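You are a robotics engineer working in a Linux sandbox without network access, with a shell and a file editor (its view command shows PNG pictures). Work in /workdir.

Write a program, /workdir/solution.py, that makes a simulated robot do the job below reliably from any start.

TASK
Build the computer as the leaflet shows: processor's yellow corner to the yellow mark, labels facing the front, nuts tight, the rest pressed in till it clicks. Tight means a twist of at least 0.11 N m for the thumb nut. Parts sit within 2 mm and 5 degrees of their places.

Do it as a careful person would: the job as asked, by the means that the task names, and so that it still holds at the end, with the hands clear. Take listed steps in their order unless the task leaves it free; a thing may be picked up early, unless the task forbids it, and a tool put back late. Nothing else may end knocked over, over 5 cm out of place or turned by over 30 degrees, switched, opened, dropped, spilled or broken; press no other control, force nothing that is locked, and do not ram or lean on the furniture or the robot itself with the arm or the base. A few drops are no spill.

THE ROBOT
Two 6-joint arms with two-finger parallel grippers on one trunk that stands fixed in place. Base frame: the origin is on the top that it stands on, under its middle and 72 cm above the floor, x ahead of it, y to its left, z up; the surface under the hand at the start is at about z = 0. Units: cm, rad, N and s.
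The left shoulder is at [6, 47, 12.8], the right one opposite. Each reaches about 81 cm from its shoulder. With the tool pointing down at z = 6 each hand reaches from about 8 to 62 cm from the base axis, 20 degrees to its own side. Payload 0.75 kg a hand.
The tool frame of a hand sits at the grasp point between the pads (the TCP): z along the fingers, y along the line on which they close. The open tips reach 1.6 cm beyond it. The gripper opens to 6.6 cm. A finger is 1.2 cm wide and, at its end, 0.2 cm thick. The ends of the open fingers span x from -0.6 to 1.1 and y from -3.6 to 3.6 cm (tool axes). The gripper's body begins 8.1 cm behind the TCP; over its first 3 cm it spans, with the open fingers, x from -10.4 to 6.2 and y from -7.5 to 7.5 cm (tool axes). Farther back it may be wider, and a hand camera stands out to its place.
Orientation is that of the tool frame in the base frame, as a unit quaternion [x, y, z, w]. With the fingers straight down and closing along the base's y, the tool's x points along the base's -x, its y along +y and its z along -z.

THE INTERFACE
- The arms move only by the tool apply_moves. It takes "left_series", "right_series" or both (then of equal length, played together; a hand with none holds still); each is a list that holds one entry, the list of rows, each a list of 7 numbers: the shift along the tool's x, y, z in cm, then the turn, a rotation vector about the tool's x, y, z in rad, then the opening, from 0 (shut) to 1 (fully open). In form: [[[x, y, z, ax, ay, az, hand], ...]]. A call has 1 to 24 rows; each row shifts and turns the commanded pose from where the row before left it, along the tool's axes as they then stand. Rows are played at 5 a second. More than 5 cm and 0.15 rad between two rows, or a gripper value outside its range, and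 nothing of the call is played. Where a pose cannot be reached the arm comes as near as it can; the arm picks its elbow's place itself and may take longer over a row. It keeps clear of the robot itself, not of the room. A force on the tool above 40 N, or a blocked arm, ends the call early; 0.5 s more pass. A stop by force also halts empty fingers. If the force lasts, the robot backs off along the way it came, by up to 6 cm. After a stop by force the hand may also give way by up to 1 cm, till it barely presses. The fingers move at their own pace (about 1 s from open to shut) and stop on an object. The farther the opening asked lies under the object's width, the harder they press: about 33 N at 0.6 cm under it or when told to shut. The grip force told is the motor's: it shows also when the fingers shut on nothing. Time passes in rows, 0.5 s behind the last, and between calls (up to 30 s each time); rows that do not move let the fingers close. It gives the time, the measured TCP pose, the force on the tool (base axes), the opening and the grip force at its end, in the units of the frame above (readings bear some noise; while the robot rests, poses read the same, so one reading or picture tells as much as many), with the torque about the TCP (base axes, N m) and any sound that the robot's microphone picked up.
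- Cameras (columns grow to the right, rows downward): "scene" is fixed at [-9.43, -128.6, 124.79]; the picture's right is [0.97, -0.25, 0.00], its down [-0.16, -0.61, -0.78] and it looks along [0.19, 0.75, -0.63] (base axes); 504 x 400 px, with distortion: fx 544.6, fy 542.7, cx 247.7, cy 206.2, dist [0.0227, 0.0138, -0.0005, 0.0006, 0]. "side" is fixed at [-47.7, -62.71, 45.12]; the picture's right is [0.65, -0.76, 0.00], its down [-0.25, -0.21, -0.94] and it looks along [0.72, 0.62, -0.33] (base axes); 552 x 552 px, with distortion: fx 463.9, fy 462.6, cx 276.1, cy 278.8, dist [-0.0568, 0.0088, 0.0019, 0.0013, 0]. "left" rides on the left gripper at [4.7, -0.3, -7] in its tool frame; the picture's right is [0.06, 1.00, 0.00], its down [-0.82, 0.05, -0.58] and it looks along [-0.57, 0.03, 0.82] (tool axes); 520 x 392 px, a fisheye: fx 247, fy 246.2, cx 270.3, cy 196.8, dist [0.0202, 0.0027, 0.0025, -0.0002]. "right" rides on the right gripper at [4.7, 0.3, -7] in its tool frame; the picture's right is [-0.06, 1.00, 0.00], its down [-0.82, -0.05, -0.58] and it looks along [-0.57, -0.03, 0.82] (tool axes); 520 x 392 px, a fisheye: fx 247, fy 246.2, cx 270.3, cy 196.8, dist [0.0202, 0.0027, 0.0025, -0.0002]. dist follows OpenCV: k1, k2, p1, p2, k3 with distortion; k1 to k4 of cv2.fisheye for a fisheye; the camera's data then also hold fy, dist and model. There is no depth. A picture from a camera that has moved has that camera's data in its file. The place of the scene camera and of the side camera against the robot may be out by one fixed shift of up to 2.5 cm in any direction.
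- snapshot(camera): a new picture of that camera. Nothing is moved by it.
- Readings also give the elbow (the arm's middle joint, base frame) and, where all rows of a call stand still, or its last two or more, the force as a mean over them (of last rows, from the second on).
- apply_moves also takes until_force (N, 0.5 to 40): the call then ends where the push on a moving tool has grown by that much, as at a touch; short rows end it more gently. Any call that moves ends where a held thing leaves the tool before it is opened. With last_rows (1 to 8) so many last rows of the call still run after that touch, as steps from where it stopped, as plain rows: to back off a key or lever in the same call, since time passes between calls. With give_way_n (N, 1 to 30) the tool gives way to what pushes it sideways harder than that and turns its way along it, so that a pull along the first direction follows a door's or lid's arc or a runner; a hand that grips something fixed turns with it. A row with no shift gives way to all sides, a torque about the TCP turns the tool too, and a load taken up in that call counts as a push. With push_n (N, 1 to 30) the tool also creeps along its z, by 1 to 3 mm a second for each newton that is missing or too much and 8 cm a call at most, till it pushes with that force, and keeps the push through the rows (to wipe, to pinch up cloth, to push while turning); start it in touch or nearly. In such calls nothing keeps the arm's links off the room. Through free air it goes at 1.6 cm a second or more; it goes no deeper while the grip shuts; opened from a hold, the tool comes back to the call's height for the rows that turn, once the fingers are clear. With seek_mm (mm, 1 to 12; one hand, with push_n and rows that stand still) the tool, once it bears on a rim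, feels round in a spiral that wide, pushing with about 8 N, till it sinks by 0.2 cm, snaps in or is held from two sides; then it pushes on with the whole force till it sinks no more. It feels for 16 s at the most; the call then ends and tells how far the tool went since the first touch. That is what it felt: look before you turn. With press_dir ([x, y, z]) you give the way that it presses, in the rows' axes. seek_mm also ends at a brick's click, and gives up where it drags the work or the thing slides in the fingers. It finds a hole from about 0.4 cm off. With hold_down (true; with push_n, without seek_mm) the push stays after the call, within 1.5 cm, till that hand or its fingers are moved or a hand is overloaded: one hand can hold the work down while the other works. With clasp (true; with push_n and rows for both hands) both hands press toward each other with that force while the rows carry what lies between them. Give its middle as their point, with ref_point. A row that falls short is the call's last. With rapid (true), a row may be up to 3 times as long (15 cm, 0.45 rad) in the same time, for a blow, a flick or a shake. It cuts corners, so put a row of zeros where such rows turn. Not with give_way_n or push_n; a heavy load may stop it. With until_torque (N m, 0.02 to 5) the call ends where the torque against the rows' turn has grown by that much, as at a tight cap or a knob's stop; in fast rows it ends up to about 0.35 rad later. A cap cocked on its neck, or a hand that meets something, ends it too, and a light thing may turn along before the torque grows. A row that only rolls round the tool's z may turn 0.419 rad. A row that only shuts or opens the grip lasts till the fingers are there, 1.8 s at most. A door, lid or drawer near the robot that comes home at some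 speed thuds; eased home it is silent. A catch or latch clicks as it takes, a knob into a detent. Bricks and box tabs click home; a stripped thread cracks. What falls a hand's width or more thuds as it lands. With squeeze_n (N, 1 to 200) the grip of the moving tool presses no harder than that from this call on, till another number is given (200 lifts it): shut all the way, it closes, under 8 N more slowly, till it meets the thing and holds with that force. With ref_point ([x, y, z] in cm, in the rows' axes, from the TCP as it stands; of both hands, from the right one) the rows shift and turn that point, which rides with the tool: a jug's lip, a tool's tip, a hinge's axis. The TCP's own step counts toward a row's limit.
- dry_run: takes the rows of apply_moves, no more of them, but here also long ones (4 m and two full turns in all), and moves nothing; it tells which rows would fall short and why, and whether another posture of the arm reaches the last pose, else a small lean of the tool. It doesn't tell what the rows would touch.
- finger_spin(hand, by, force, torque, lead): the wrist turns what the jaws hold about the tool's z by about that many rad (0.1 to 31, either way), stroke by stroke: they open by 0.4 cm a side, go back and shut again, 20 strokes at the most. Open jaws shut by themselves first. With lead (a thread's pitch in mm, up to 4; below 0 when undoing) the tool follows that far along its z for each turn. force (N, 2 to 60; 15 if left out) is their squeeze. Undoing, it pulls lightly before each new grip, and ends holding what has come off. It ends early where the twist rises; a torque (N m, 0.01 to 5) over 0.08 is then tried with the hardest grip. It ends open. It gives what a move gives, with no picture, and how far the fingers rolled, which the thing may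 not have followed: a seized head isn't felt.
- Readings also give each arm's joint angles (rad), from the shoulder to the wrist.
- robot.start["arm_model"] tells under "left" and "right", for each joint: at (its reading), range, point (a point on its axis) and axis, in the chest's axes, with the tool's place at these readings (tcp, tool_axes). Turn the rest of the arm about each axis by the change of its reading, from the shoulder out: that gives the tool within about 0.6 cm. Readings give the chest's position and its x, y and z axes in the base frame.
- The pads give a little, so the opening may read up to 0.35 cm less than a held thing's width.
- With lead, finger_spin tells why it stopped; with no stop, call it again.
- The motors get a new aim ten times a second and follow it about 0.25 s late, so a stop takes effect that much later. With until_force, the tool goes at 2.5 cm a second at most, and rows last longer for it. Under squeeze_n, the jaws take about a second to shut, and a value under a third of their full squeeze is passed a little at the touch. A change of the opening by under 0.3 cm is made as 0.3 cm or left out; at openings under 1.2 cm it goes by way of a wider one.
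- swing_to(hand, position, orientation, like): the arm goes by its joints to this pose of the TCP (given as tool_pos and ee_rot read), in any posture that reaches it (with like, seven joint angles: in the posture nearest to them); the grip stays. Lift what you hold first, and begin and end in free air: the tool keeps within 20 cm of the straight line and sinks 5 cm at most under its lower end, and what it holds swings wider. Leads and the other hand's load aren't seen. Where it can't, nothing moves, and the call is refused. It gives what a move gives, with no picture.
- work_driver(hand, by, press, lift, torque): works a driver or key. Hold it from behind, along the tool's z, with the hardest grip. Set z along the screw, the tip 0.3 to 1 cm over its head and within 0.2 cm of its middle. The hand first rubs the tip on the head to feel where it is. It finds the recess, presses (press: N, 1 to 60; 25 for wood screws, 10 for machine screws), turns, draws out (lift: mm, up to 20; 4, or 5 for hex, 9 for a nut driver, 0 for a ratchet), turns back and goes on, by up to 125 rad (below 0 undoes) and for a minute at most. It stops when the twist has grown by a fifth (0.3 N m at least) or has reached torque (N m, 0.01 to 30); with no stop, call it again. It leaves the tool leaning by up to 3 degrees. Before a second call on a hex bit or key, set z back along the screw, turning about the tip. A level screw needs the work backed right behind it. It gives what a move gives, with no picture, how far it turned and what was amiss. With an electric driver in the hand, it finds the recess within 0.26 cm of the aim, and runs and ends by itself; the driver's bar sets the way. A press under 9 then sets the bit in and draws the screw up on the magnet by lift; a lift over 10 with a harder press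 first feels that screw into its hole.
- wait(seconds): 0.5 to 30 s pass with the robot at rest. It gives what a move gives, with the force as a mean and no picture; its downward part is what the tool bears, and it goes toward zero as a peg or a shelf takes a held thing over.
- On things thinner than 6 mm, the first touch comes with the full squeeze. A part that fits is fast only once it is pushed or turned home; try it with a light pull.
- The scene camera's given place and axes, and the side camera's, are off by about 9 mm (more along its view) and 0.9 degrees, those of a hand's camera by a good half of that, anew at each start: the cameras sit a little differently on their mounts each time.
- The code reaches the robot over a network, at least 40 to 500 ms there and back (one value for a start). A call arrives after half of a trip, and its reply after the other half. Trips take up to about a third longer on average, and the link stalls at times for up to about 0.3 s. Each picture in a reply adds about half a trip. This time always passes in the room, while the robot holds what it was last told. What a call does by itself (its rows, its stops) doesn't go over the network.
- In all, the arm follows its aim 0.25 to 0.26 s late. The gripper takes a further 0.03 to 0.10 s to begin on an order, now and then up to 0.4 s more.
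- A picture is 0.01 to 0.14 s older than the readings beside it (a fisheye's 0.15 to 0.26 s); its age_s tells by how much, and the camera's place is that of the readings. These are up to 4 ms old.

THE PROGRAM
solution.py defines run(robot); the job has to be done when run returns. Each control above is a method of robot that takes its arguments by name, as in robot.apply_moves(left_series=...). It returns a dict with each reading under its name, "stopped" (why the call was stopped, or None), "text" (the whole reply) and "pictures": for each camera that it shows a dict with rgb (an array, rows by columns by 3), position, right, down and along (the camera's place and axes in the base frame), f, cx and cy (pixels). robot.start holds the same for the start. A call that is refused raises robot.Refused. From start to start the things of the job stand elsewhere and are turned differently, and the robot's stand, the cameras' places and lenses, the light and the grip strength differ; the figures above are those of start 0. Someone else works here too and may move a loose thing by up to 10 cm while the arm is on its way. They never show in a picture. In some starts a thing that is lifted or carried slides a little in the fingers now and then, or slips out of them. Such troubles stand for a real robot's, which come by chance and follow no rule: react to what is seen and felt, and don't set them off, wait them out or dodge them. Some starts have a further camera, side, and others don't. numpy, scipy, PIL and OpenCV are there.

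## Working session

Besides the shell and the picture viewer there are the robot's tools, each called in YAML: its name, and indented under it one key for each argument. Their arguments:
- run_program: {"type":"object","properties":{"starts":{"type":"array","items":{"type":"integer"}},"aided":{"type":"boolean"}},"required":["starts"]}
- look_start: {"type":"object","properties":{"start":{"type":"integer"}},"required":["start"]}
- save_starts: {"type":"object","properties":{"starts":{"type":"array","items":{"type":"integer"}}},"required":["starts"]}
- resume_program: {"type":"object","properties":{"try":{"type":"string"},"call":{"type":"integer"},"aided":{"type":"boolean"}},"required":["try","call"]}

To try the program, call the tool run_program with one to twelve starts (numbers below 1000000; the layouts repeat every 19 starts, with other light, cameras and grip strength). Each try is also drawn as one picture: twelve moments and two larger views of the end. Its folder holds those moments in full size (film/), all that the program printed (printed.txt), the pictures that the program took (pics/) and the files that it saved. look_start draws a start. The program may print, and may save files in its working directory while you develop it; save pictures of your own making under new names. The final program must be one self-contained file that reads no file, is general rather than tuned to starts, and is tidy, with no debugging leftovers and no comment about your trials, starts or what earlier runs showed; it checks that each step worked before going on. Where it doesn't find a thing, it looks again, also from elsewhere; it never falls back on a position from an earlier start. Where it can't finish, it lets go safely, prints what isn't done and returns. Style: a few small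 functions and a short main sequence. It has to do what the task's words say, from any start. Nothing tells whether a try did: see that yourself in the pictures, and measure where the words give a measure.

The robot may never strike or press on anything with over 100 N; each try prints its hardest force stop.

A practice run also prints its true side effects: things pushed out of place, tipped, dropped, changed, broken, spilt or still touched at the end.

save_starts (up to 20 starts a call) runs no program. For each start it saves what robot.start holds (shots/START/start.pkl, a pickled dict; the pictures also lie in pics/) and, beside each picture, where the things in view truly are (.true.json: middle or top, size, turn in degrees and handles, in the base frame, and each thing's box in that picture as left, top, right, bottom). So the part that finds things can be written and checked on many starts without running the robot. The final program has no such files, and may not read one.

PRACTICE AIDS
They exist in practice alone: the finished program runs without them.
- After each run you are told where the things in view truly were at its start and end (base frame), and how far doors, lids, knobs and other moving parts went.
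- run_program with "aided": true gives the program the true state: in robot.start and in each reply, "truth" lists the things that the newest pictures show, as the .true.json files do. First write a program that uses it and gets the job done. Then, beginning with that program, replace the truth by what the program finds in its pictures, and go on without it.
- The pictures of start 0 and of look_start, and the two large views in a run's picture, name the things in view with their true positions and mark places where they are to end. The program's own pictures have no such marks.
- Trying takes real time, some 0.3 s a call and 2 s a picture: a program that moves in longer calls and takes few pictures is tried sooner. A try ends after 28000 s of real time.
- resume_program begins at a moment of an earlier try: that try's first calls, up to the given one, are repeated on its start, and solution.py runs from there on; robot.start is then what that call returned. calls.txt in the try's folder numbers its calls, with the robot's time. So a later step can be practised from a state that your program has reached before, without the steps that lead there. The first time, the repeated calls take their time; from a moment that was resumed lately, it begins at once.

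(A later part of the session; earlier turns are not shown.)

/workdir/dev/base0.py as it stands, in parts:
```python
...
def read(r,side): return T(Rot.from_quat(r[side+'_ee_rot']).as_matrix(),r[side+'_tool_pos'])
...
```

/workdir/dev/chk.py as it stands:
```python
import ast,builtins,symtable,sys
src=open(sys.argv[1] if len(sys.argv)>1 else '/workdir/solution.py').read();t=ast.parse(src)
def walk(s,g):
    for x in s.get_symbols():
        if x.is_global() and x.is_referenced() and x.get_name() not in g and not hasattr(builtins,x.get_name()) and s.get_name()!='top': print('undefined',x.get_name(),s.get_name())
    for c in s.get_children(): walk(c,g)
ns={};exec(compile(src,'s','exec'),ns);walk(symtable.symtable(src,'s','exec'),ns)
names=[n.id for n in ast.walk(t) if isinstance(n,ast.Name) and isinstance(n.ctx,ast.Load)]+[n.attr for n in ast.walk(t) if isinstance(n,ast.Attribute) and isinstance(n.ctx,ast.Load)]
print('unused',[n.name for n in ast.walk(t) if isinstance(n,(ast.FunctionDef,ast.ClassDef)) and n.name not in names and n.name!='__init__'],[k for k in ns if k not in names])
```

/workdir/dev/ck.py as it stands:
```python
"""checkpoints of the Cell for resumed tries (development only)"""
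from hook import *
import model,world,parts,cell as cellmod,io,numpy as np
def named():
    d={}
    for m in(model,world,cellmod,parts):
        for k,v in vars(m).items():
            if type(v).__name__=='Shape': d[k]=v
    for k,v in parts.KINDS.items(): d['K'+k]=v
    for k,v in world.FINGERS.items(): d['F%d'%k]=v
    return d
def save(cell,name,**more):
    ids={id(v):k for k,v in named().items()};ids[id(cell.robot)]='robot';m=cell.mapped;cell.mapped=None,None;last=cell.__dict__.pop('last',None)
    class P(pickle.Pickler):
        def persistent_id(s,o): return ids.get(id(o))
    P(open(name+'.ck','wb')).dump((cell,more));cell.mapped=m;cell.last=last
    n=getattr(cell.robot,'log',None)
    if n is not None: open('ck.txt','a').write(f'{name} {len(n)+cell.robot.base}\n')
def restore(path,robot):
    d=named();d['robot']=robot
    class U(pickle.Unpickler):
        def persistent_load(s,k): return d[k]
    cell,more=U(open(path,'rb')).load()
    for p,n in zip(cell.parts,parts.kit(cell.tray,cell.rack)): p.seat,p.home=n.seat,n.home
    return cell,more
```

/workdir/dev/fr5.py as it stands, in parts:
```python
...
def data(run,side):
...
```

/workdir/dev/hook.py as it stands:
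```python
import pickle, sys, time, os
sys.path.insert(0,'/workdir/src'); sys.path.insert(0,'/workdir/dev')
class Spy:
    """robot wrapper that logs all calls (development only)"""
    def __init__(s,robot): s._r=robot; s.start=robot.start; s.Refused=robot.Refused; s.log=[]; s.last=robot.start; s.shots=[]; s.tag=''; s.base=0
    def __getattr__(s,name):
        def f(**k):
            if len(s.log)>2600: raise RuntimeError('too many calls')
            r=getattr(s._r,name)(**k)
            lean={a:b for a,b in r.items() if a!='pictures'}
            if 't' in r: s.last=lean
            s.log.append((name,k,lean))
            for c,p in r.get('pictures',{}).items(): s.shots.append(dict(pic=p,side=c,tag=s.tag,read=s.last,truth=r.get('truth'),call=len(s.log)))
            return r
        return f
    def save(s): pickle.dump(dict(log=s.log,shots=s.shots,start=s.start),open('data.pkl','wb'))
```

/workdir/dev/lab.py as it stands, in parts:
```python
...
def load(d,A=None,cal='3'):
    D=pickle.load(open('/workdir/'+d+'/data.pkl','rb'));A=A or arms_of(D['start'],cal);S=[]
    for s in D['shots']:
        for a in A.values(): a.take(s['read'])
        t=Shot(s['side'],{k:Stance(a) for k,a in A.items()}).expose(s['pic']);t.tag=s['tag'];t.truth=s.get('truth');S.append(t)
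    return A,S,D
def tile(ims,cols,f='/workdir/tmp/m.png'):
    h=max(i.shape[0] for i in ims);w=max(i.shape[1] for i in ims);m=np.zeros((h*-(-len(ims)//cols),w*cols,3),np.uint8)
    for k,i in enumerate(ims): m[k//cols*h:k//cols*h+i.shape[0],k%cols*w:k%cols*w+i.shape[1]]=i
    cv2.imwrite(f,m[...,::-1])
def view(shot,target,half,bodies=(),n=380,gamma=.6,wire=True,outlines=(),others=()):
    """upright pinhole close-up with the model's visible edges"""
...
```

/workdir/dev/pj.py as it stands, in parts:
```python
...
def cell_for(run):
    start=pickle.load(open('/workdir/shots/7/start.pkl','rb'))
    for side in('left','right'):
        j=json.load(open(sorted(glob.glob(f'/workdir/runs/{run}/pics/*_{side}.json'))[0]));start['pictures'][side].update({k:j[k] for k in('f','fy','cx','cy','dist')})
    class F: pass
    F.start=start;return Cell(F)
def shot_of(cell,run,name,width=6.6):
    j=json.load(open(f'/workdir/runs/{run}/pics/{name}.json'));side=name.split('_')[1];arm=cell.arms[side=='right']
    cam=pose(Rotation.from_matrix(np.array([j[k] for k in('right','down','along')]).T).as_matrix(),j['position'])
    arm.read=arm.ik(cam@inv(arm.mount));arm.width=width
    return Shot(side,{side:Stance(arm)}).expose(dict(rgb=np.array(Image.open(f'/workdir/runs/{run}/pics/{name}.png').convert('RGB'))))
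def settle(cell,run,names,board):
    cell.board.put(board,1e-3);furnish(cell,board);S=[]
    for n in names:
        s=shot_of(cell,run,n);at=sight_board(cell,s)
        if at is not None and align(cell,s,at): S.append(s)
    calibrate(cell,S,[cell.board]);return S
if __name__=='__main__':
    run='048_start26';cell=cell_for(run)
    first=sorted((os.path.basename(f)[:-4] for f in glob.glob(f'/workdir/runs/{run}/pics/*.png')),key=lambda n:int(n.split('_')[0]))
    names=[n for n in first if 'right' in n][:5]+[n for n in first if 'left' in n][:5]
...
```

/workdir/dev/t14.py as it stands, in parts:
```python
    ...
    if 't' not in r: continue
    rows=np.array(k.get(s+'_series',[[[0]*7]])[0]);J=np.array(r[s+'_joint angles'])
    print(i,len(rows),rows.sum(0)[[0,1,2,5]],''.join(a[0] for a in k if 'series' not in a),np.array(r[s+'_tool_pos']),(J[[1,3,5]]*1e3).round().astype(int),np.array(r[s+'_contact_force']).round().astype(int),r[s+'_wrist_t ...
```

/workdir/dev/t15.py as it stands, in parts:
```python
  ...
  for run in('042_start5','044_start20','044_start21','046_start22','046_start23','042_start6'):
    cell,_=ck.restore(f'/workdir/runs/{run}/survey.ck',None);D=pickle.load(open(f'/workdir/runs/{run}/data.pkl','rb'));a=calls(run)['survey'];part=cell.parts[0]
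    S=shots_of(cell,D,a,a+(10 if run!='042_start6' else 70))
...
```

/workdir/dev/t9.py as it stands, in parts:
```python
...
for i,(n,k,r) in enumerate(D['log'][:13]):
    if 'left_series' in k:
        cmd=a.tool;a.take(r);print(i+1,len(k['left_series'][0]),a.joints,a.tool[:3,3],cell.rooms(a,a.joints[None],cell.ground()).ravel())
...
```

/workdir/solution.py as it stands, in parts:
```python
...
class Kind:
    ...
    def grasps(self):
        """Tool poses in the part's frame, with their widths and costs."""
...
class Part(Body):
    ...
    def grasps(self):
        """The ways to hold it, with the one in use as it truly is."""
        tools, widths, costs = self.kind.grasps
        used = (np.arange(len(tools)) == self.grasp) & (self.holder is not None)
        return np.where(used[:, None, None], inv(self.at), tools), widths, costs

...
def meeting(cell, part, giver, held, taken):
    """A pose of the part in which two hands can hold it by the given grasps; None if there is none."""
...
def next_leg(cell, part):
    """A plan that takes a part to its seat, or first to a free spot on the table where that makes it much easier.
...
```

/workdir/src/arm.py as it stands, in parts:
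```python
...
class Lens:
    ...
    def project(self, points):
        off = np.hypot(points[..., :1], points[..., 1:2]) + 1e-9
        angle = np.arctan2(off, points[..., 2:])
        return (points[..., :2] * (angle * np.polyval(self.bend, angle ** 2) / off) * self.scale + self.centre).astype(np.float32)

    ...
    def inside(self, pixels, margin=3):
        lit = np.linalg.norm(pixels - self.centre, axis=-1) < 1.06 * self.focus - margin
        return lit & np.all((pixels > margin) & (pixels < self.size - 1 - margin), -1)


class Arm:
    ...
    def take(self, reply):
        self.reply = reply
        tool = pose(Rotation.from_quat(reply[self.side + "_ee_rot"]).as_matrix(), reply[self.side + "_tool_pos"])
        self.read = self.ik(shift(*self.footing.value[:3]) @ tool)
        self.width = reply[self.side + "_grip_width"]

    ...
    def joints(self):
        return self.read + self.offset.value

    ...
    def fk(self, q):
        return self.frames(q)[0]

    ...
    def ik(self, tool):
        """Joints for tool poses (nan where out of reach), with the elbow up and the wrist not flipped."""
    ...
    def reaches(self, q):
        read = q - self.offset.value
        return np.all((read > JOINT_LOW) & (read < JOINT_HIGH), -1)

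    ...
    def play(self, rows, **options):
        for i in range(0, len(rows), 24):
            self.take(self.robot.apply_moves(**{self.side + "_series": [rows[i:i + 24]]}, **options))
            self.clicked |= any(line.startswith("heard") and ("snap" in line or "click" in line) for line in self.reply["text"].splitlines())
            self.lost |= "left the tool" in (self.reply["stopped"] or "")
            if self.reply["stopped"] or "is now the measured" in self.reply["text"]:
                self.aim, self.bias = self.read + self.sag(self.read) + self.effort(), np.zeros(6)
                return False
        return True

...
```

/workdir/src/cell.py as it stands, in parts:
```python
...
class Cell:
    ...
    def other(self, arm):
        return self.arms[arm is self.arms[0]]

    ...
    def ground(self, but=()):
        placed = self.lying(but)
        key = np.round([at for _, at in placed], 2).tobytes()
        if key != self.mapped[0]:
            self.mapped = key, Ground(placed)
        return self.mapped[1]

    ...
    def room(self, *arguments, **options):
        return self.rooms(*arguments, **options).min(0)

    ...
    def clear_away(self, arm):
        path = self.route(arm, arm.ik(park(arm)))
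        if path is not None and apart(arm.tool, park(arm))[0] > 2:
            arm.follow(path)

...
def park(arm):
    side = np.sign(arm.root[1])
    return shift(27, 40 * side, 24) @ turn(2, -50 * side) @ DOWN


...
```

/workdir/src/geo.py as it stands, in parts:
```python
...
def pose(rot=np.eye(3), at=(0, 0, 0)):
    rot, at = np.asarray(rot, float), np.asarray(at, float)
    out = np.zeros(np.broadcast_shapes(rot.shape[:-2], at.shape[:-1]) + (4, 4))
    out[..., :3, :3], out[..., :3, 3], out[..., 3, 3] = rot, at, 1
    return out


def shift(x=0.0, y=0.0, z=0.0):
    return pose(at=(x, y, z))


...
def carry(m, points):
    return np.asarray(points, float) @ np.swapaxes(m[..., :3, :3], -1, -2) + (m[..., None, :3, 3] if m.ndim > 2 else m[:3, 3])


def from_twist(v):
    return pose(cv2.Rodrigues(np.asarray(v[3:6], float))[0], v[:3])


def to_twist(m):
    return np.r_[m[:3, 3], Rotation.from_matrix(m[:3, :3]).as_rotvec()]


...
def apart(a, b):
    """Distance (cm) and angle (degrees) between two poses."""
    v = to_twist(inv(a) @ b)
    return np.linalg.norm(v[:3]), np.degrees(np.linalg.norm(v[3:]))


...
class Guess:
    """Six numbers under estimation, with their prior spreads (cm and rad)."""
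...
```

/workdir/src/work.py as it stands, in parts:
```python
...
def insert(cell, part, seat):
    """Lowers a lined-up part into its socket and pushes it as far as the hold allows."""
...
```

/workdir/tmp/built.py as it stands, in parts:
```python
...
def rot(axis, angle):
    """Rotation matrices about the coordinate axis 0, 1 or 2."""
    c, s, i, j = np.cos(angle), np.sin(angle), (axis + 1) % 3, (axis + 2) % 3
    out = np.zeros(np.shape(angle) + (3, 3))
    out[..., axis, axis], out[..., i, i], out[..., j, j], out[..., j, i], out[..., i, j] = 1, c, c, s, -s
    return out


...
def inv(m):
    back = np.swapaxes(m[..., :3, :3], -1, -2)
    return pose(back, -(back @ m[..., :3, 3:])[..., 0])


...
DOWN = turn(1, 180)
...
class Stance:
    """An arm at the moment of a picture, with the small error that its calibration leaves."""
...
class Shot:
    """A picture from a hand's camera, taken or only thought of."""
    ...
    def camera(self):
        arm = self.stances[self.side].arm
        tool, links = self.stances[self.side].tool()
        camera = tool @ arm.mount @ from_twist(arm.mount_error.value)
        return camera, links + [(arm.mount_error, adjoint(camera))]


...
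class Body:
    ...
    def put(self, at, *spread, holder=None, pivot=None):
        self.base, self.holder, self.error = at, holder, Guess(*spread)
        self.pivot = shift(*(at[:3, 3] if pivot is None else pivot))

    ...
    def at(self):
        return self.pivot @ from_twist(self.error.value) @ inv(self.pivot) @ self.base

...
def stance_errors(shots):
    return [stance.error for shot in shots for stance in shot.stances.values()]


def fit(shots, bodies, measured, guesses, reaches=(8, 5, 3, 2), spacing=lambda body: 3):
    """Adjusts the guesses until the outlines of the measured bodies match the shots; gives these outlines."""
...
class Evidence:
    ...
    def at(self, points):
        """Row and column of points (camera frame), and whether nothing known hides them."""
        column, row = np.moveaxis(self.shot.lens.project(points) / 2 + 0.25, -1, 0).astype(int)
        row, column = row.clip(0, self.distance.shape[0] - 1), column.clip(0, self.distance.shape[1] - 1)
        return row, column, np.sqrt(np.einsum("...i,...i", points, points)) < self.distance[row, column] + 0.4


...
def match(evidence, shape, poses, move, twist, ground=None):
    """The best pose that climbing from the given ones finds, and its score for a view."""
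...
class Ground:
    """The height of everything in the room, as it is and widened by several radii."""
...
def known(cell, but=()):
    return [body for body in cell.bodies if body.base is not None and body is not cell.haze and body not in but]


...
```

View /workdir/tmp/m.png

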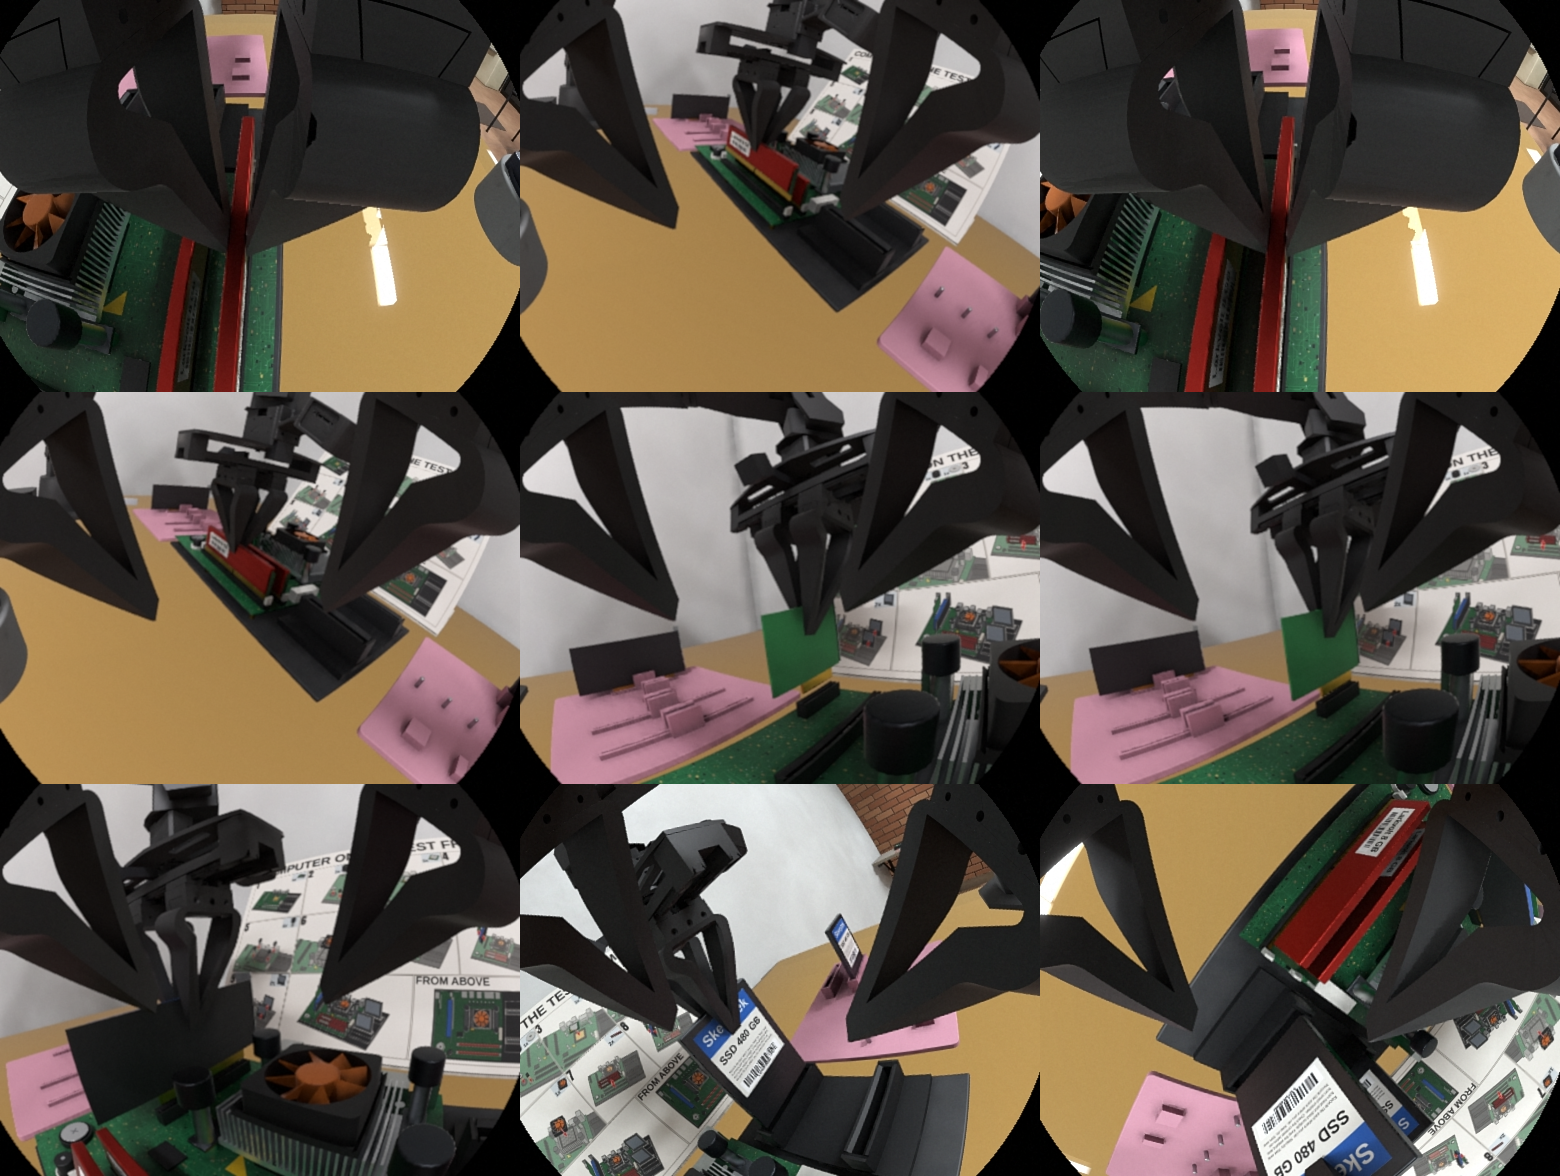

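```bash
cd /workdir/dev; python - <<'E'
s=open('pj.py').read()
s=s.replace("    return Shot(side,{side:Stance(arm)})","    o=cell.other(arm);o.read=o.ik(park(o))\n    return Shot(side,{a.side:Stance(a) for a in cell.arms})")
open('pj.py','w').write(s)
E
rm ../tmp/m.png; python pj.py
```

```text
10
```

View /workdir/tmp/m.png

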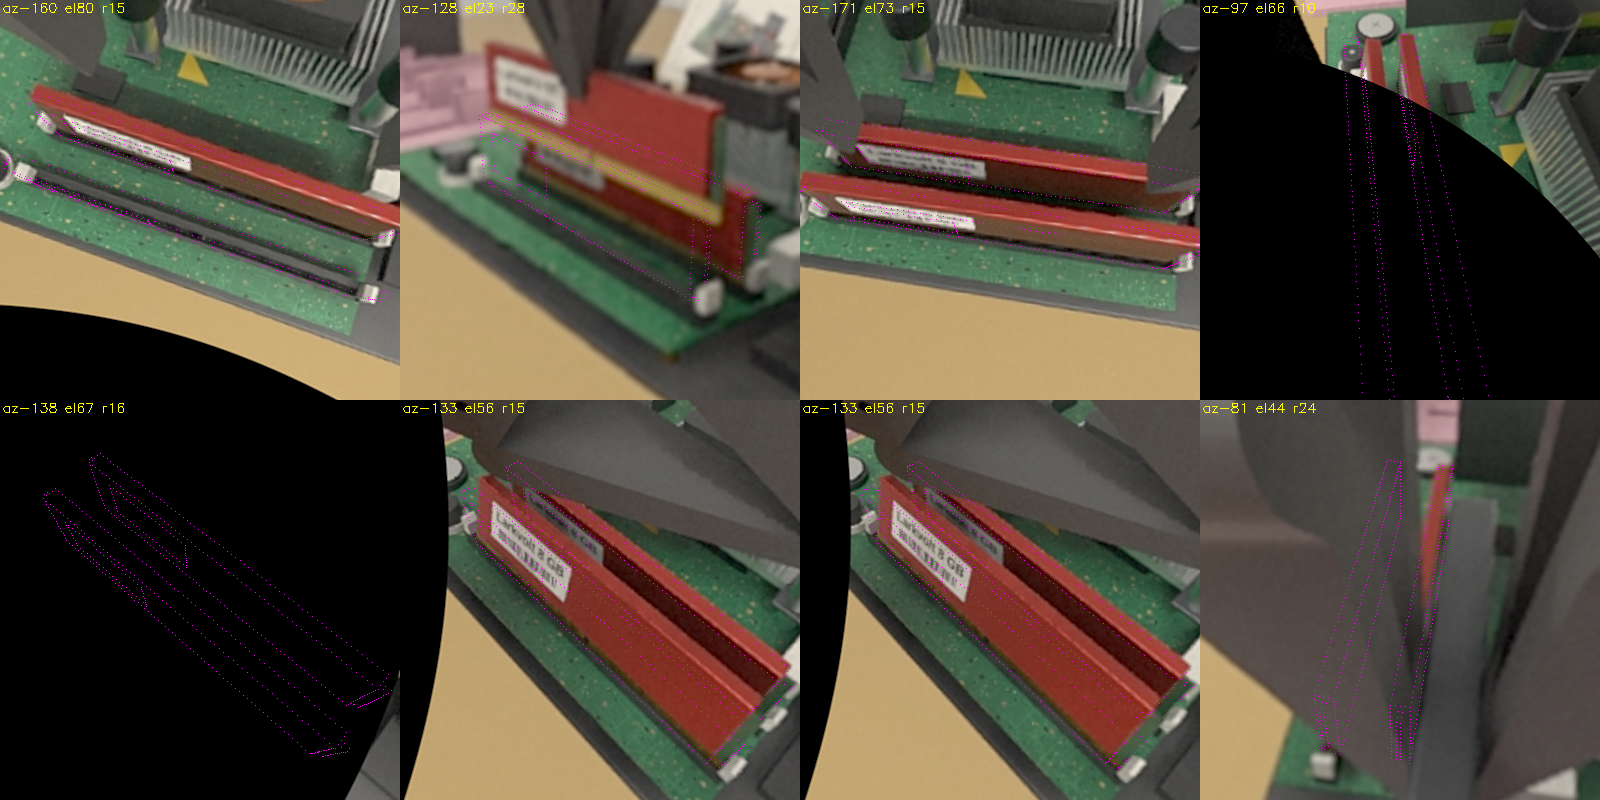

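```bash
cd /workdir/dev; cat > t17.py <<'E'
from pj import *
run='048_start26';cell=cell_for(run)
first=sorted((os.path.basename(f)[:-4] for f in glob.glob(f'/workdir/runs/{run}/pics/*.png')),key=lambda n:int(n.split('_')[0]))
S=settle(cell,run,[n for n in first if 'right' in n][:5]+[n for n in first if 'left' in n][:5],shift(33.8,4));cell.board.put(shift(33.6,3.8),1e-3)
for p in cell.parts[:11]: p.put(cell.board.at@p.seat,1e-3)
ims=[]
for n in first:
    if not 1260<int(n.split('_')[0])<1541: continue
    s=shot_of(cell,run,n);C=s.camera()[0]
    P=carry(cell.parts[10].at,[(0,y,3.4) for y in(-6,-3,0,3,6)])
    if s.lens.inside(s.lens.project(carry(inv(C),P))).sum()<2: continue
    s.stances[s.side].error=Guess(.15,.01)
    fit([s],known(cell),[cell.board,cell.parts[3],cell.parts[8],cell.parts[9]],stance_errors([s]),(5,3,2))
    im=view(s,(27,5,3.5),6.5,cell.parts[9:11],n=300,others=[cell.board]);cv2.putText(im,n,(2,290),0,.5,(0,255,255),1);ims.append(im)
print(len(ims));tile(ims[:15],5)
E
python t17.py
```

```text
20
```

View /workdir/tmp/m.png

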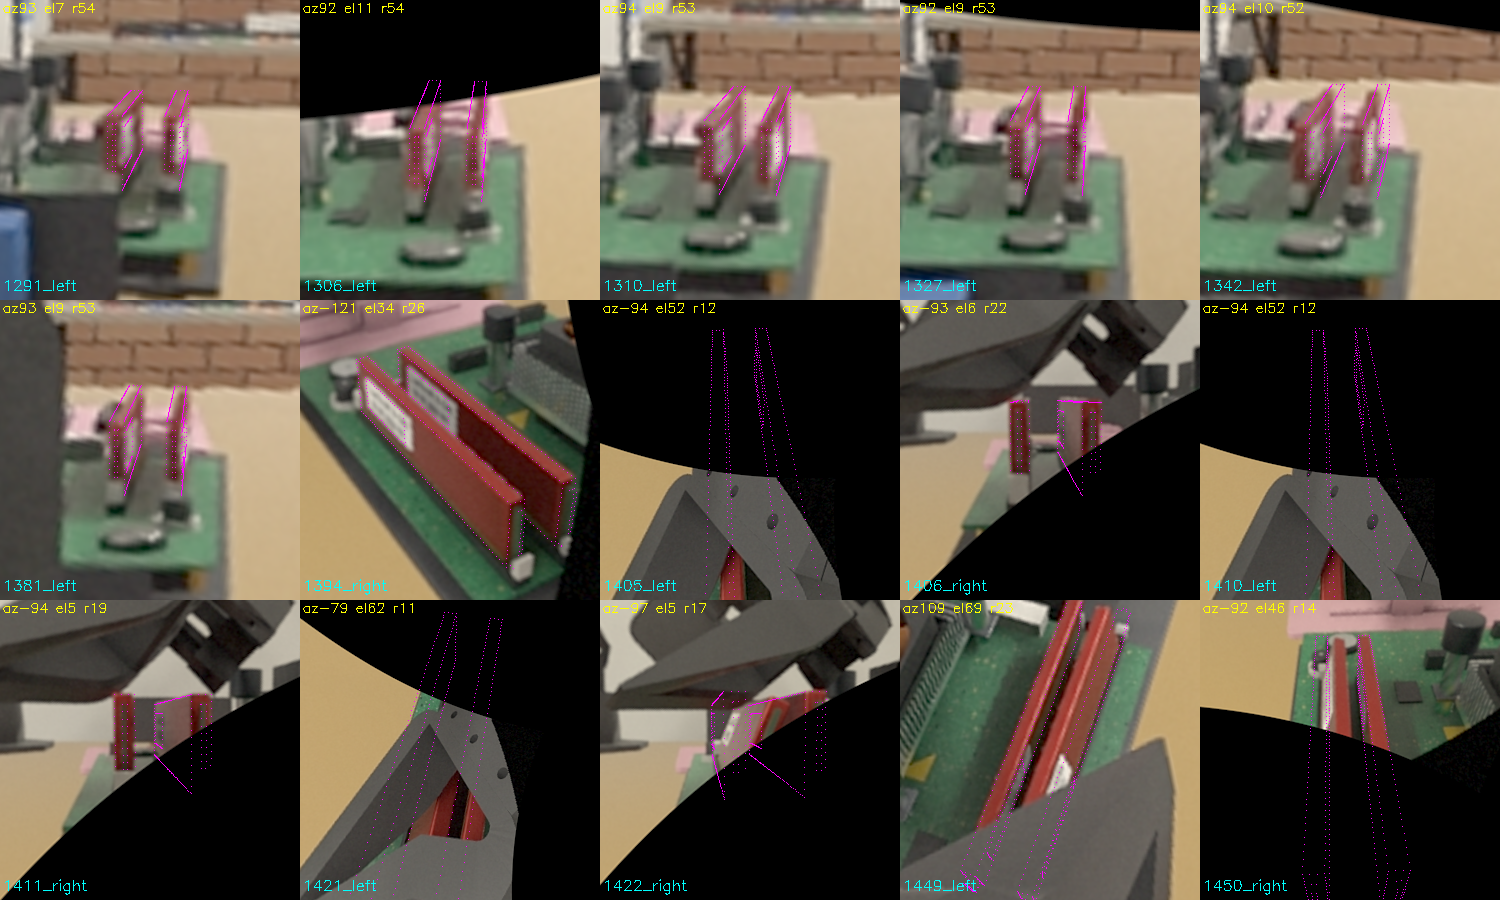

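```bash
cd /workdir/dev; cat >> t17.py <<'E'
for n in '1381_left 1393_left 1394_right 1405_left 1406_right 1410_left 1411_right 1421_left 1422_right 1440_left 1441_right'.split():
    s=shot_of(cell,run,n,3.0);a=s.stances[s.side].arm;T=a.tool;print(n,T[:3,3],'z',T[:3,2],'x',T[:3,0],'q',a.read,'room',cell.room(a,a.joints[None],cell.ground(),3.0,[]))
E
python t17.py; sed -n 1225,1385p ../runs/048_start26/calls.txt | awk '{printf "%s:%s%s ", $1,int($2),($4=="wait"?"w":"")}'
```

```text
20
1381_left [23.64 52.74  5.83] z [-0.03 -0.12 -0.99] x [ 0.36  0.92 -0.12] q [ 0.38 -0.33  2.53 -0.06  1.05  2.43] room [1.5]
1393_left [ 9.9   4.27 10.06] z [-0.12 -0.11 -0.99] x [ 0.44 -0.9   0.05] q [-1.42  0.26  1.68 -0.1   1.14  2.94] room [-0.7]
1394_right [12.49 -6.08 16.74] z [-0.31  0.58 -0.75] x [ 0.26 -0.71 -0.65] q [ 1.17 -0.06  2.02  0.77  0.83 -1.14] room [1.5]
1405_left [20.81 -4.21  7.88] z [-0.52 -0.69 -0.51] x [ 0.42 -0.72  0.55] q [-0.99  0.57  1.62 -1.21  1.04 -1.99] room [-0.47]
1406_right [ 20.61 -10.65   8.26] z [-0.28  0.94 -0.19] x [ 0.69  0.06 -0.72] q [0.72 0.31 2.42 1.91 1.23 2.85] room [1.5]
1410_left [20.81 -4.21  7.87] z [-0.52 -0.69 -0.51] x [ 0.42 -0.72  0.55] q [-0.99  0.57  1.62 -1.21  1.04 -1.99] room [-0.47]
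1411_right [20.26 -7.88  7.8 ] z [-0.25  0.96 -0.15] x [ 0.7   0.07 -0.71] q [0.81 0.38 2.38 2.04 1.23 2.79] room [1.5]
1421_left [21.95 -1.52  8.33] z [-0.55 -0.66 -0.52] x [ 0.48 -0.75  0.46] q [-0.93  0.53  1.65 -1.16  1.12 -2.1 ] room [-0.25]
1422_right [19.66 -5.72  7.74] z [-0.24  0.96 -0.15] x [ 0.7   0.07 -0.71] q [0.88 0.4  2.34 2.11 1.2  2.79] room [1.5]
1440_left [15.16  1.1   9.91] z [-0.18 -0.74 -0.64] x [ 0.5  -0.63  0.59] q [-1.19  0.16  2.09 -1.26  0.5  -2.08] room [1.5]
1441_right [16.1  -1.64  9.63] z [-0.67  0.66 -0.35] x [ 0.26 -0.24 -0.94] q [ 0.95  0.44  1.89  1.41  1.22 -2.22] room [1.5]
1225:2210 1226:2210 1227:2211 1228:2212 1229:2214 1230:2215 1231:2221 1232:2224 1233:2225w 1234:2225 1235:2230 1236:2231w 1237:2231 1238:2235 1239:2237 1240:2238w 1241:2238 1242:2240 1243:2241 1244:2242 1245:2243 1246:2245 1247:2246 1248:2251 1249:2252w 1250:2252 1251:2258 1252:2259 1253:2261w 1254:2261 1255:2264 1256:2270 1257:2271w 1258:2271 1259:2273 1260:2274 1261:2275 1262:2276 1263:2282 1264:2287 1265:2288w 1266:2288 1267:2294 1268:2295w 1269:2295 1270:2299 1271:2304 1272:2306w 1273:2306 1274:2307 1275:2308 1276:2309 1277:2310 1278:2316 1279:2317w 1280:2318 1281:2323 1282:2325 1283:2326w 1284:2326 1285:2330 1286:2335 1287:2339 1288:2341w 1289:2341 1290:2342 1291:2344 1292:2345 1293:2346 1294:2347 1295:2348 1296:2349 1297:2351 1298:2352 1299:2353 1300:2354 1301:2355 1302:2356 1303:2357 1304:2358 1305:2360 1306:2362 1307:2364 1308:2365 1309:2366 1310:2368w 1311:2368 1312:2374 1313:2379 1314:2380 1315:2382 1316:2388 1317:2392 1318:2398 1319:2400 1320:2404 1321:2405 1322:2407w 1323:2407 1324:2407 1325:2411 1326:2417 1327:2423 1328:2428 1329:2432 1330:2433 1331:2439 1332:2444 1333:2446 1334:2447w 1335:2447 1336:2447 1337:2449 1338:2451 1339:2452w 1340:2452 1341:2452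 1342:2454 1343:2456 1344:2457 1345:2458 1346:2459 1347:2460 1348:2462 1349:2463w 1350:2463 1351:2463 1352:2469 1353:2472 1354:2477 1355:2483 1356:2489 1357:2491 1358:2492 1359:2497 1360:2499 1361:2500 1362:2505 1363:2508 1364:2511 1365:2517 1366:2519 1367:2521 1368:2522w 1369:2522 1370:2522 1371:2528 1372:2531 1373:2533 1374:2534 1375:2540 1376:2541 1377:2543w 1378:2543 1379:2543 1380:2545 1381:2546 1382:2548 1383:2549w 1384:2549 1385:2549 
```

```bash
cd /workdir/dev; grep -n "RANDOM *=" ../src/*.py; sed -n 1,200p ../src/solid.py | grep -n "middle" ; cat > t18.py <<'E'
from t15 import *
cell,_=ck.restore('/workdir/runs/046_start22/in10.ck',None);part=cell.parts[11]
print(part.shape.middle,part.shape.low,part.shape.high)
p,f=next_leg(cell,part);T=part.kind.grasps[0]
for (g,i),(t,j) in itertools.pairwise(p.chain):
  for _ in range(3):
    at=meeting(cell,part,g,T[i],T[j]);print(carry(at,part.shape.middle),(at@T[i])[:3,3],(at@T[j])[:3,3],(at@T[j])[:3,2])
E
python t18.py; grep -n "def meeting" -A12 ../runs/048_start26/solution.py | cut -c1-170
```

```text
../src/search.py:7:RANDOM = np.random.default_rng(1)
61:        self.middle = (self.low + self.high) / 2
[-0.    0.69  3.12] [-3.55 -0.15  0.03] [3.54 1.53 6.22]
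[31.62  4.36 13.87] [31.28  4.09 17.14] [30.83  2.64 16.84] [-0.01  0.68 -0.74]
[22.26  0.77 13.3 ] [24.48  0.66 15.74] [23.85 -0.71 16.07] [-0.51  0.65 -0.57]
[14.22 -4.21 14.44] [15.88 -3.68 17.25] [14.83 -4.61 17.89] [-0.19  0.42 -0.89]
[19.22 -7.52 13.03] [17.95 -9.36 15.75] [21.2  -6.39 14.14] [-0.55 -0.62 -0.56]
[33.22 -0.6  15.64] [34.69 -3.1  17.63] [33.67  1.44 17.06] [ 0.06 -0.68 -0.73]
[24.5   3.87 14.26] [27.2   2.8  16.24] [23.62  5.76 15.68] [ 0.46 -0.51 -0.73]
1527:def meeting(cell, part, giver, held, taken):
1528-    """A pose of the part in which two hands can hold it by the given grasps; None if there is none."""
1529-    taker, n = cell.other(giver), 3000
1530-    poses = pose(Rotation.random(n, random_state=RANDOM).as_matrix(), RANDOM.uniform((14, -8, 13), (34, 8, 24), (n, 3))) @ shift(*-part.shape.middle)
1531-    joints = {arm: np.array([arm.ik(poses @ grasp @ shift(z=back)) for back in (0, -5)]) for arm, grasp in ((giver, held), (taker, taken))}
1532-    cost = sum(strain(arm, q).max(0) for arm, q in joints.items()) + 0.1 * poses[:, 2, 3]
1533-    for i in np.argsort(cost)[:40]:
1534-        if np.isfinite(cost[i]) and all(cell.room(arm, q[:, i], cell.ground([part]), 4.0, [], 2.0, False).min() > 1 for arm, q in joints.items()):
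1535-            return poses[i]
1536-    return None
1537-
1538-
1539-def chains(cell, part, first, last):
```

```bash
cd /workdir/dev; cat >> chk.py <<'E'
import collections
top=[n.name for n in t.body if isinstance(n,(ast.FunctionDef,ast.ClassDef))]+[x.id for n in t.body if isinstance(n,(ast.Assign,ast.For)) for tg in (n.targets if isinstance(n,ast.Assign) else [n.target]) for x in ast.walk(tg) if isinstance(x,ast.Name) and isinstance(x.ctx,ast.Store)]
print('twice',[k for k,v in collections.Counter(top).items() if v>1])
E
python chk.py; cd ../runs/048_start26; for n in 1381_left 1393_left 1405_left 1406_right 1421_left 1440_left 1441_right 1449_left 1450_right 1455_left 1456_right 1464_left 1465_right; do echo $n $(cut -c1-200 pics/$n.json | sed 's/"right.*"along"/along/; s/"f".*//'); done
```

```text
unused ['run'] ['__builtins__', '__doc__', 'run']
twice []
1381_left {"position": [25.16, 58.11, 12.07], along: [-0.2723, -0.6034, -0.7495],
1393_left {"position": [12.78, 1.09, 16.64], along: [-0.3193, 0.4556, -0.831],
1405_left {"position": [25.33, -2.83, 13.08], along: [-0.6718, -0.083, -0.7361],
1406_right {"position": [25.53, -16.98, 5.77], along: [-0.5673, 0.7647, 0.3057],
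1421_left {"position": [27.0, -0.45, 13.11], along: [-0.7287, -0.0427, -0.6834],
1440_left {"position": [17.8, 3.2, 16.54], along: [-0.444, -0.2015, -0.8731],
1441_right {"position": [21.48, -7.57, 7.79], along: [-0.6345, 0.7299, 0.2541],
1449_left {"position": [23.92, 11.99, 24.94], along: [-0.2546, -0.1905, -0.9481],
1450_right {"position": [26.19, -5.2, 14.81], along: [-0.2322, 0.9572, 0.1725],
1455_left {"position": [23.72, 10.11, 23.83], along: [-0.237, -0.2023, -0.9502],
1456_right {"position": [26.2, -5.18, 14.99], along: [-0.2324, 0.9568, 0.1748],
1464_left {"position": [23.87, 8.51, 22.6], along: [-0.2332, -0.1976, -0.9521],
1465_right {"position": [27.91, -7.92, 16.63], along: [-0.23, 0.9564, 0.18],
```

```bash
cd /workdir/dev; cat > t19.py <<'E'
from t15 import *
import glob,re,collections
texts=collections.Counter()
for run in sys.argv[1:]:
    D=pickle.load(open(f'/workdir/runs/{run}/data.pkl','rb'))
    P=lambda r,s:pose(Rotation.from_quat(r[s+'_ee_rot']).as_matrix(),r[s+'_tool_pos'])
    cmd={s:P(D['start'],s) for s in('left','right')};errs=[];shown=0
    for i,(name,k,r) in enumerate(D['log']):
        if name!='apply_moves': continue
        s='left' if 'left_series' in k else 'right'
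        for row in k[s+'_series'][0]: cmd[s]=cmd[s]@from_twist(np.array(row[:6]))
        for l in r['text'].split('\n'):
            if l and not re.match(r'^(t:|left_|right_|chest|stops so)',l): texts[re.sub(r'[-\d.]+','#',l)[:230]]+=1
        d,a=apart(cmd[s],P(r,s));errs.append((d,a))
        reset=r['stopped'] or 'is now the measured' in r['text']
        if (d>3 or a>6) and not reset and shown<6: shown+=1;print(run,i,s,round(d,1),round(a,1),np.array(r[s+'_joint angles']))
        if reset: cmd[s]=P(r,s)
    print(run,len(errs),np.percentile(errs,[50,90,99,100],axis=0).T.round(1).tolist())
for t,n in texts.most_common(): print(n,t)
E
python t19.py 046_start22 046_start23 044_start20 044_start21 042_start5 042_start6
```

```text
046_start22 1051 right 3.7 5.1 [1.02 0.72 0.   0.97 0.1  1.2  2.6 ]
046_start22 1159 left 3.0 4.2 [ 1.15  0.46  0.    1.48 -0.05  1.19 -0.45]
046_start22 1160 left 3.5 4.9 [ 1.15  0.46  0.    1.48 -0.05  1.19 -0.45]
046_start22 1161 left 3.6 5.2 [ 1.15  0.46  0.    1.48 -0.05  1.18 -0.45]
046_start22 1055 [[0.5, 1.2, 2.3, 3.7], [1.1, 1.8, 3.4, 112.9]]
046_start23 955 right 3.6 4.5 [1.02 0.81 0.   0.82 0.13 1.33 2.62]
046_start23 957 right 4.4 5.7 [1.02 0.81 0.   0.82 0.12 1.33 2.62]
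046_start23 1086 left 3.2 3.4 [ 1.14  0.57  0.    1.31 -0.01  1.42 -0.37]
046_start23 1087 left 3.3 3.5 [ 1.14  0.57  0.    1.31 -0.01  1.41 -0.37]
046_start23 1310 right 3.4 4.5 [0.89 0.55 0.   1.17 0.04 1.4  2.5 ]
046_start23 1001 [[0.4, 1.2, 2.5, 4.4], [0.9, 1.7, 3.5, 104.6]]
044_start20 258 [[0.4, 1.2, 1.9, 2.3], [0.7, 1.4, 2.1, 2.4]]
044_start21 425 [[0.5, 1.3, 1.7, 2.1], [0.8, 1.5, 2.1, 80.9]]
042_start5 2390 right 3.3 2.3 [ 0.95  0.86  0.    0.7  -0.05  1.51 -2.86]
042_start5 2392 right 5.2 4.6 [ 0.96  0.85  0.    0.73 -0.05  1.5  -2.84]
042_start5 3169 right 1.5 11.9 [ 0.75  0.05  0.    2.37  0.21  1.53 -0.18]
042_start5 3172 right 3.1 22.4 [ 0.75  0.05  0.    2.37  0.21  1.53 -0.18]
042_start5 3175 right 4.5 22.2 [ 1.81  0.03  0.    2.27 -0.29  1.58 -0.  ]
042_start5 3178 right 6.1 22.8 [ 1.93 -0.24  0.    2.46 -0.18  1.31 -0.03]
042_start5 2826 [[0.5, 1.8, 10.3, 22.8], [1.0, 2.5, 22.8, 150.5]]
042_start6 380 right 3.2 4.2 [0.93 0.37 0.   1.79 0.73 0.57 1.88]
042_start6 381 right 3.4 4.1 [0.93 0.37 0.   1.77 0.74 0.56 1.89]
042_start6 383 right 3.1 2.9 [0.94 0.36 0.   1.78 0.75 0.55 1.89]
042_start6 389 right 3.4 3.9 [0.91 0.38 0.   1.88 1.26 0.51 1.36]
042_start6 390 right 3.6 4.1 [0.91 0.38 0.   1.88 1.27 0.51 1.36]
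042_start6 422 right 2.9 6.9 [0.91 0.4  0.   1.91 1.61 0.54 1.05]
042_start6 226 [[0.5, 1.9, 3.5, 3.6], [0.9, 2.5, 6.5, 7.7]]
3287 right joints allow a turn about the tool's z of: [#, #]
2504 left joints allow a turn about the tool's z of: [#, #]
24 heard: snap
22 right hand out of reach, approached as far as the arm can: row # (row #: the arm would meet the robot's body; short by # cm and # rad)
9 stopped in row # (left hand): the torque grew by the amount asked; the commanded pose is now the measured one
5 stopped in row # (right hand): the torque grew by the amount asked; the commanded pose is now the measured one
5 stopped in row # (right hand): the force on the tool passed its limit at # N (the readings are from after the stop); the commanded pose is now the measured one
2 stopped in row # (left hand): the held thing left the tool; the commanded pose is now the measured one
1 right hand out of reach, approached as far as the arm can: row # (row #: joint # at its end (# is at the shoulder); short by # cm and # rad)
1 stopped in row # (left hand): the force on the tool passed its limit at # N (the readings are from after the stop); the commanded pose is now the measured one
1 stopped in row # (right hand): the force on the tool passed its limit at # N (the readings are from after the stop) (hand on the robot's body); the commanded pose is now the measured one
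1 right hand out of reach, approached as far as the arm can: row # (row #: the arm is stretched; short by # cm and # rad)
```

```bash
cd /workdir/dev; cat > t20.py <<'E'
from t15 import *
import glob,re
for f in sorted(glob.glob('/workdir/runs/0[1-4]*/data.pkl')):
    D=pickle.load(open(f,'rb'));n=0
    if not isinstance(D,dict) or 'log' not in D: continue
    for i,(name,k,r) in enumerate(D['log']):
        t=r.get('text','')
        if 'out of reach' in t or 'blocked' in t or "robot's body" in t:
            n+=1;s='left' if 'left_series' in k else 'right'
            if n<4 and s+'_series' in k: print(f.split('/')[3],i,len(k[s+'_series'][0]),[re.sub('hand out of reach, approached as far as the arm can|the commanded pose is now the measured one','',l)[:170] for l in t.split('\n') if 'reach' in l or 'blocked' in l or 'body' in l],np.array(r[s+'_tool_pos']),np.array(r[s+'_joint angles'])[[0,1,3,4,5,6]])
    if n>3: print('   ...',n)
E
python t20.py | cut -c1-330 | tail -40
```

```text
026_start14 380 17 ["right : row 15 (row 15: the arm would meet the robot's body; short by 1.9 cm and 0.0 rad)"] [ 12.99 -35.38  10.05] [ 0.73 -0.    2.31  0.2   1.7   0.14]
026_start14 963 18 ["right : row 16 (row 16: the arm would meet the robot's body; short by 0.4 cm and 0.0 rad)"] [ 10.2  -33.97   6.04] [ 1.07 -0.03  2.4   0.13  1.45  0.06]
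028_start14 170 24 ["right : row 22 (row 22: the arm would meet the robot's body; short by 0.5 cm and 0.017 rad)"] [  4.5  -32.79   6.77] [ 2.02  0.03  2.37 -0.24  1.53  0.23]
028_start14 174 3 ["right : row 1 (row 1: the arm would meet the robot's body; short by 3.2 cm and 0.07 rad)"] [  4.47 -32.87   6.73] [ 2.02  0.03  2.37 -0.24  1.53  0.23]
028_start14 214 11 ['right : row 8 (row 8: joint 5 at its end (1 is at the shoulder); short by 0.8 cm and 0.017 rad)'] [ 37.94 -20.89  24.68] [ 0.69  0.5   0.85 -0.02  2.18  0.07]
   ... 4
031_start14 346 23 ['stopped in row 22 (left hand): the arm was blocked (hand on the other arm); '] [17.07 -2.52  9.53] [ 1.31  0.54  1.23  0.09  1.33 -0.57]
032_start14 12 18 ['stopped in row 17 (left hand): the arm was blocked (upper arm on something outside); '] [21.37 34.49 13.29] [ 0.93 -0.65  2.49 -0.28  1.13  0.43]
042_start5 3169 14 ["right : row 11 (row 11: the arm would meet the robot's body; short by 0.6 cm and 0.07 rad)"] [ 12.88 -34.87   6.47] [ 0.75  0.05  2.37  0.21  1.53 -0.18]
042_start5 3172 4 ["right : row 1 (row 1: the arm would meet the robot's body; short by 0.9 cm and 0.087 rad)"] [ 12.9  -34.9    6.52] [ 0.75  0.05  2.37  0.21  1.53 -0.18]
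042_start5 3185 10 ["right : row 8 (row 8: the arm would meet the robot's body; short by 2.5 cm and 0.017 rad)"] [ 18.14 -41.08  10.49] [-0.05 -0.13  2.4   0.33  1.64  0.11]
   ... 25
```

```bash
cd /workdir; cp solution.py tmp/built048.py; cat > solution.py <<'E'
import sys; sys.path.insert(0,'/workdir/dev')
from ex import *
def run(robot):
    cell=Cell(robot);out=[];R=np.random.default_rng(0)
    for arm in cell.arms: cell.clear_away(arm)
    for arm in cell.arms:
      for centre,lo,hi,count in((arm.root,8,22,260),(np.zeros(3),5,22,90)):
        n=6000;a=R.uniform(-2.2,2.2,n);r=R.uniform(lo,hi,n)
        T=pose(rot(2,R.uniform(-np.pi,np.pi,n))@rot(1,R.normal(0,.4,n))@rot(0,R.normal(0,.3,n))@DOWN[:3,:3],np.c_[centre[0]+r*np.cos(a),centre[1]+r*np.sin(a),R.uniform(1.6,5.5,n)**2])
        q=arm.ik(T);q=q[arm.reaches(q)&(np.abs(q[:,3])<1.9)]
        room=cell.room(arm,q,cell.ground(),6.6,[]);q=q[(room<2.9)&(cell.room(arm,q,Ground([]),6.6,[])>.5)][:count]
        for goal in q:
            P=arm.fk(np.linspace(arm.read,goal,9));rows=[[float(v) for v in to_twist(m)]+[1.0] for m in inv(P[:-1])@P[1:]]
            try: t=robot.dry_run(**{arm.side+'_series':[rows]})['text']
            except robot.Refused as e: t='REFUSED '+str(e)
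            out.append((arm.side,arm.read,goal,t))
    pickle.dump(out,open('dry.pkl','wb'));print(len(out),*[o[3][:300] for o in out[:4]],sep='\n')
E
```

```text
(no output)
```

run_program:
  starts: [3]

```text
start 3: the program ran to its end; ended at 282 s after 702 calls; force stops 0; side effects: none; picture: runs/049_start3/film.png
truly, at the start (base frame, cm): processor middle [27.3, -19.5, 1.5], turned -10.0 degrees; heat sink middle [8.0, -21.2, 1.7], turned 41.0 degrees; thumb nut middle [33.3, -17.5, 2.6], turned -90.0 degrees; thumb nut middle [33.3, -21.0, 2.6], turned -90.0 degrees; thumb nut middle [33.3, -24.5, 2.6], turned -90.0 degrees; thumb nut middle [33.3, -28.0, 2.6], turned -90.0 degrees; cooling fan middle [58.5, -23.3, 0.8], turned 94.0 degrees; memory stick middle [30.5, 35.3, 2.3], turned -19.0 degrees; memory stick middle [29.1, 31.0, 2.3], turned -19.0 degrees; graphics card middle [33.7, 44.9, 4.1], turned -109.0 degrees; network card middle [26.8, 42.2, 1.0], turned -51.0 degrees; disk drive middle [37.3, -32.0, 5.6], turned -90.0 degrees; disk drive middle [41.9, -32.0, 5.6], turned -90.0 degrees; coin cell middle [27.2, -24.3, 1.5], turned -90.0 degrees; beeper middle [22.6, -38.6, 0.6], turned 93.0 degrees; mainboard frame middle [33.8, 4.0, 2.5], turned -90.0 degrees
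truly, at the end (base frame, cm): processor middle [27.3, -19.5, 1.5], turned -10.0 degrees; heat sink middle [8.0, -21.2, 1.7], turned 41.0 degrees; thumb nut middle [33.3, -17.5, 2.6], turned -90.0 degrees; thumb nut middle [33.3, -21.0, 2.6], turned -90.0 degrees; thumb nut middle [33.3, -24.5, 2.6], turned -90.0 degrees; thumb nut middle [33.3, -28.0, 2.6], turned -90.0 degrees; cooling fan middle [58.5, -23.3, 0.8], turned 94.0 degrees; memory stick middle [30.5, 35.3, 2.3], turned -19.0 degrees; memory stick middle [29.1, 31.0, 2.3], turned -19.0 degrees; graphics card middle [33.7, 44.9, 4.1], turned -109.0 degrees; network card middle [26.8, 42.2, 1.0], turned -51.0 degrees; disk drive middle [37.3, -32.0, 5.6], turned -90.0 degrees; disk drive middle [41.9, -32.0, 5.6], turned -90.0 degrees; coin cell middle [27.2, -24.3, 1.5], turned -90.0 degrees; beeper middle [22.6, -38.6, 0.6], turned 93.0 degrees; card holder middle [31.4, 38.0, 1.3], turned -109.0 degrees
700
every row is in reach
every row is in reach
left hand would fall short: row 8 (row 8: the arm would meet the robot's body; short by 1.6 cm and 0.017 rad; no clear posture reaches the last pose from here)
every row is in reach
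```

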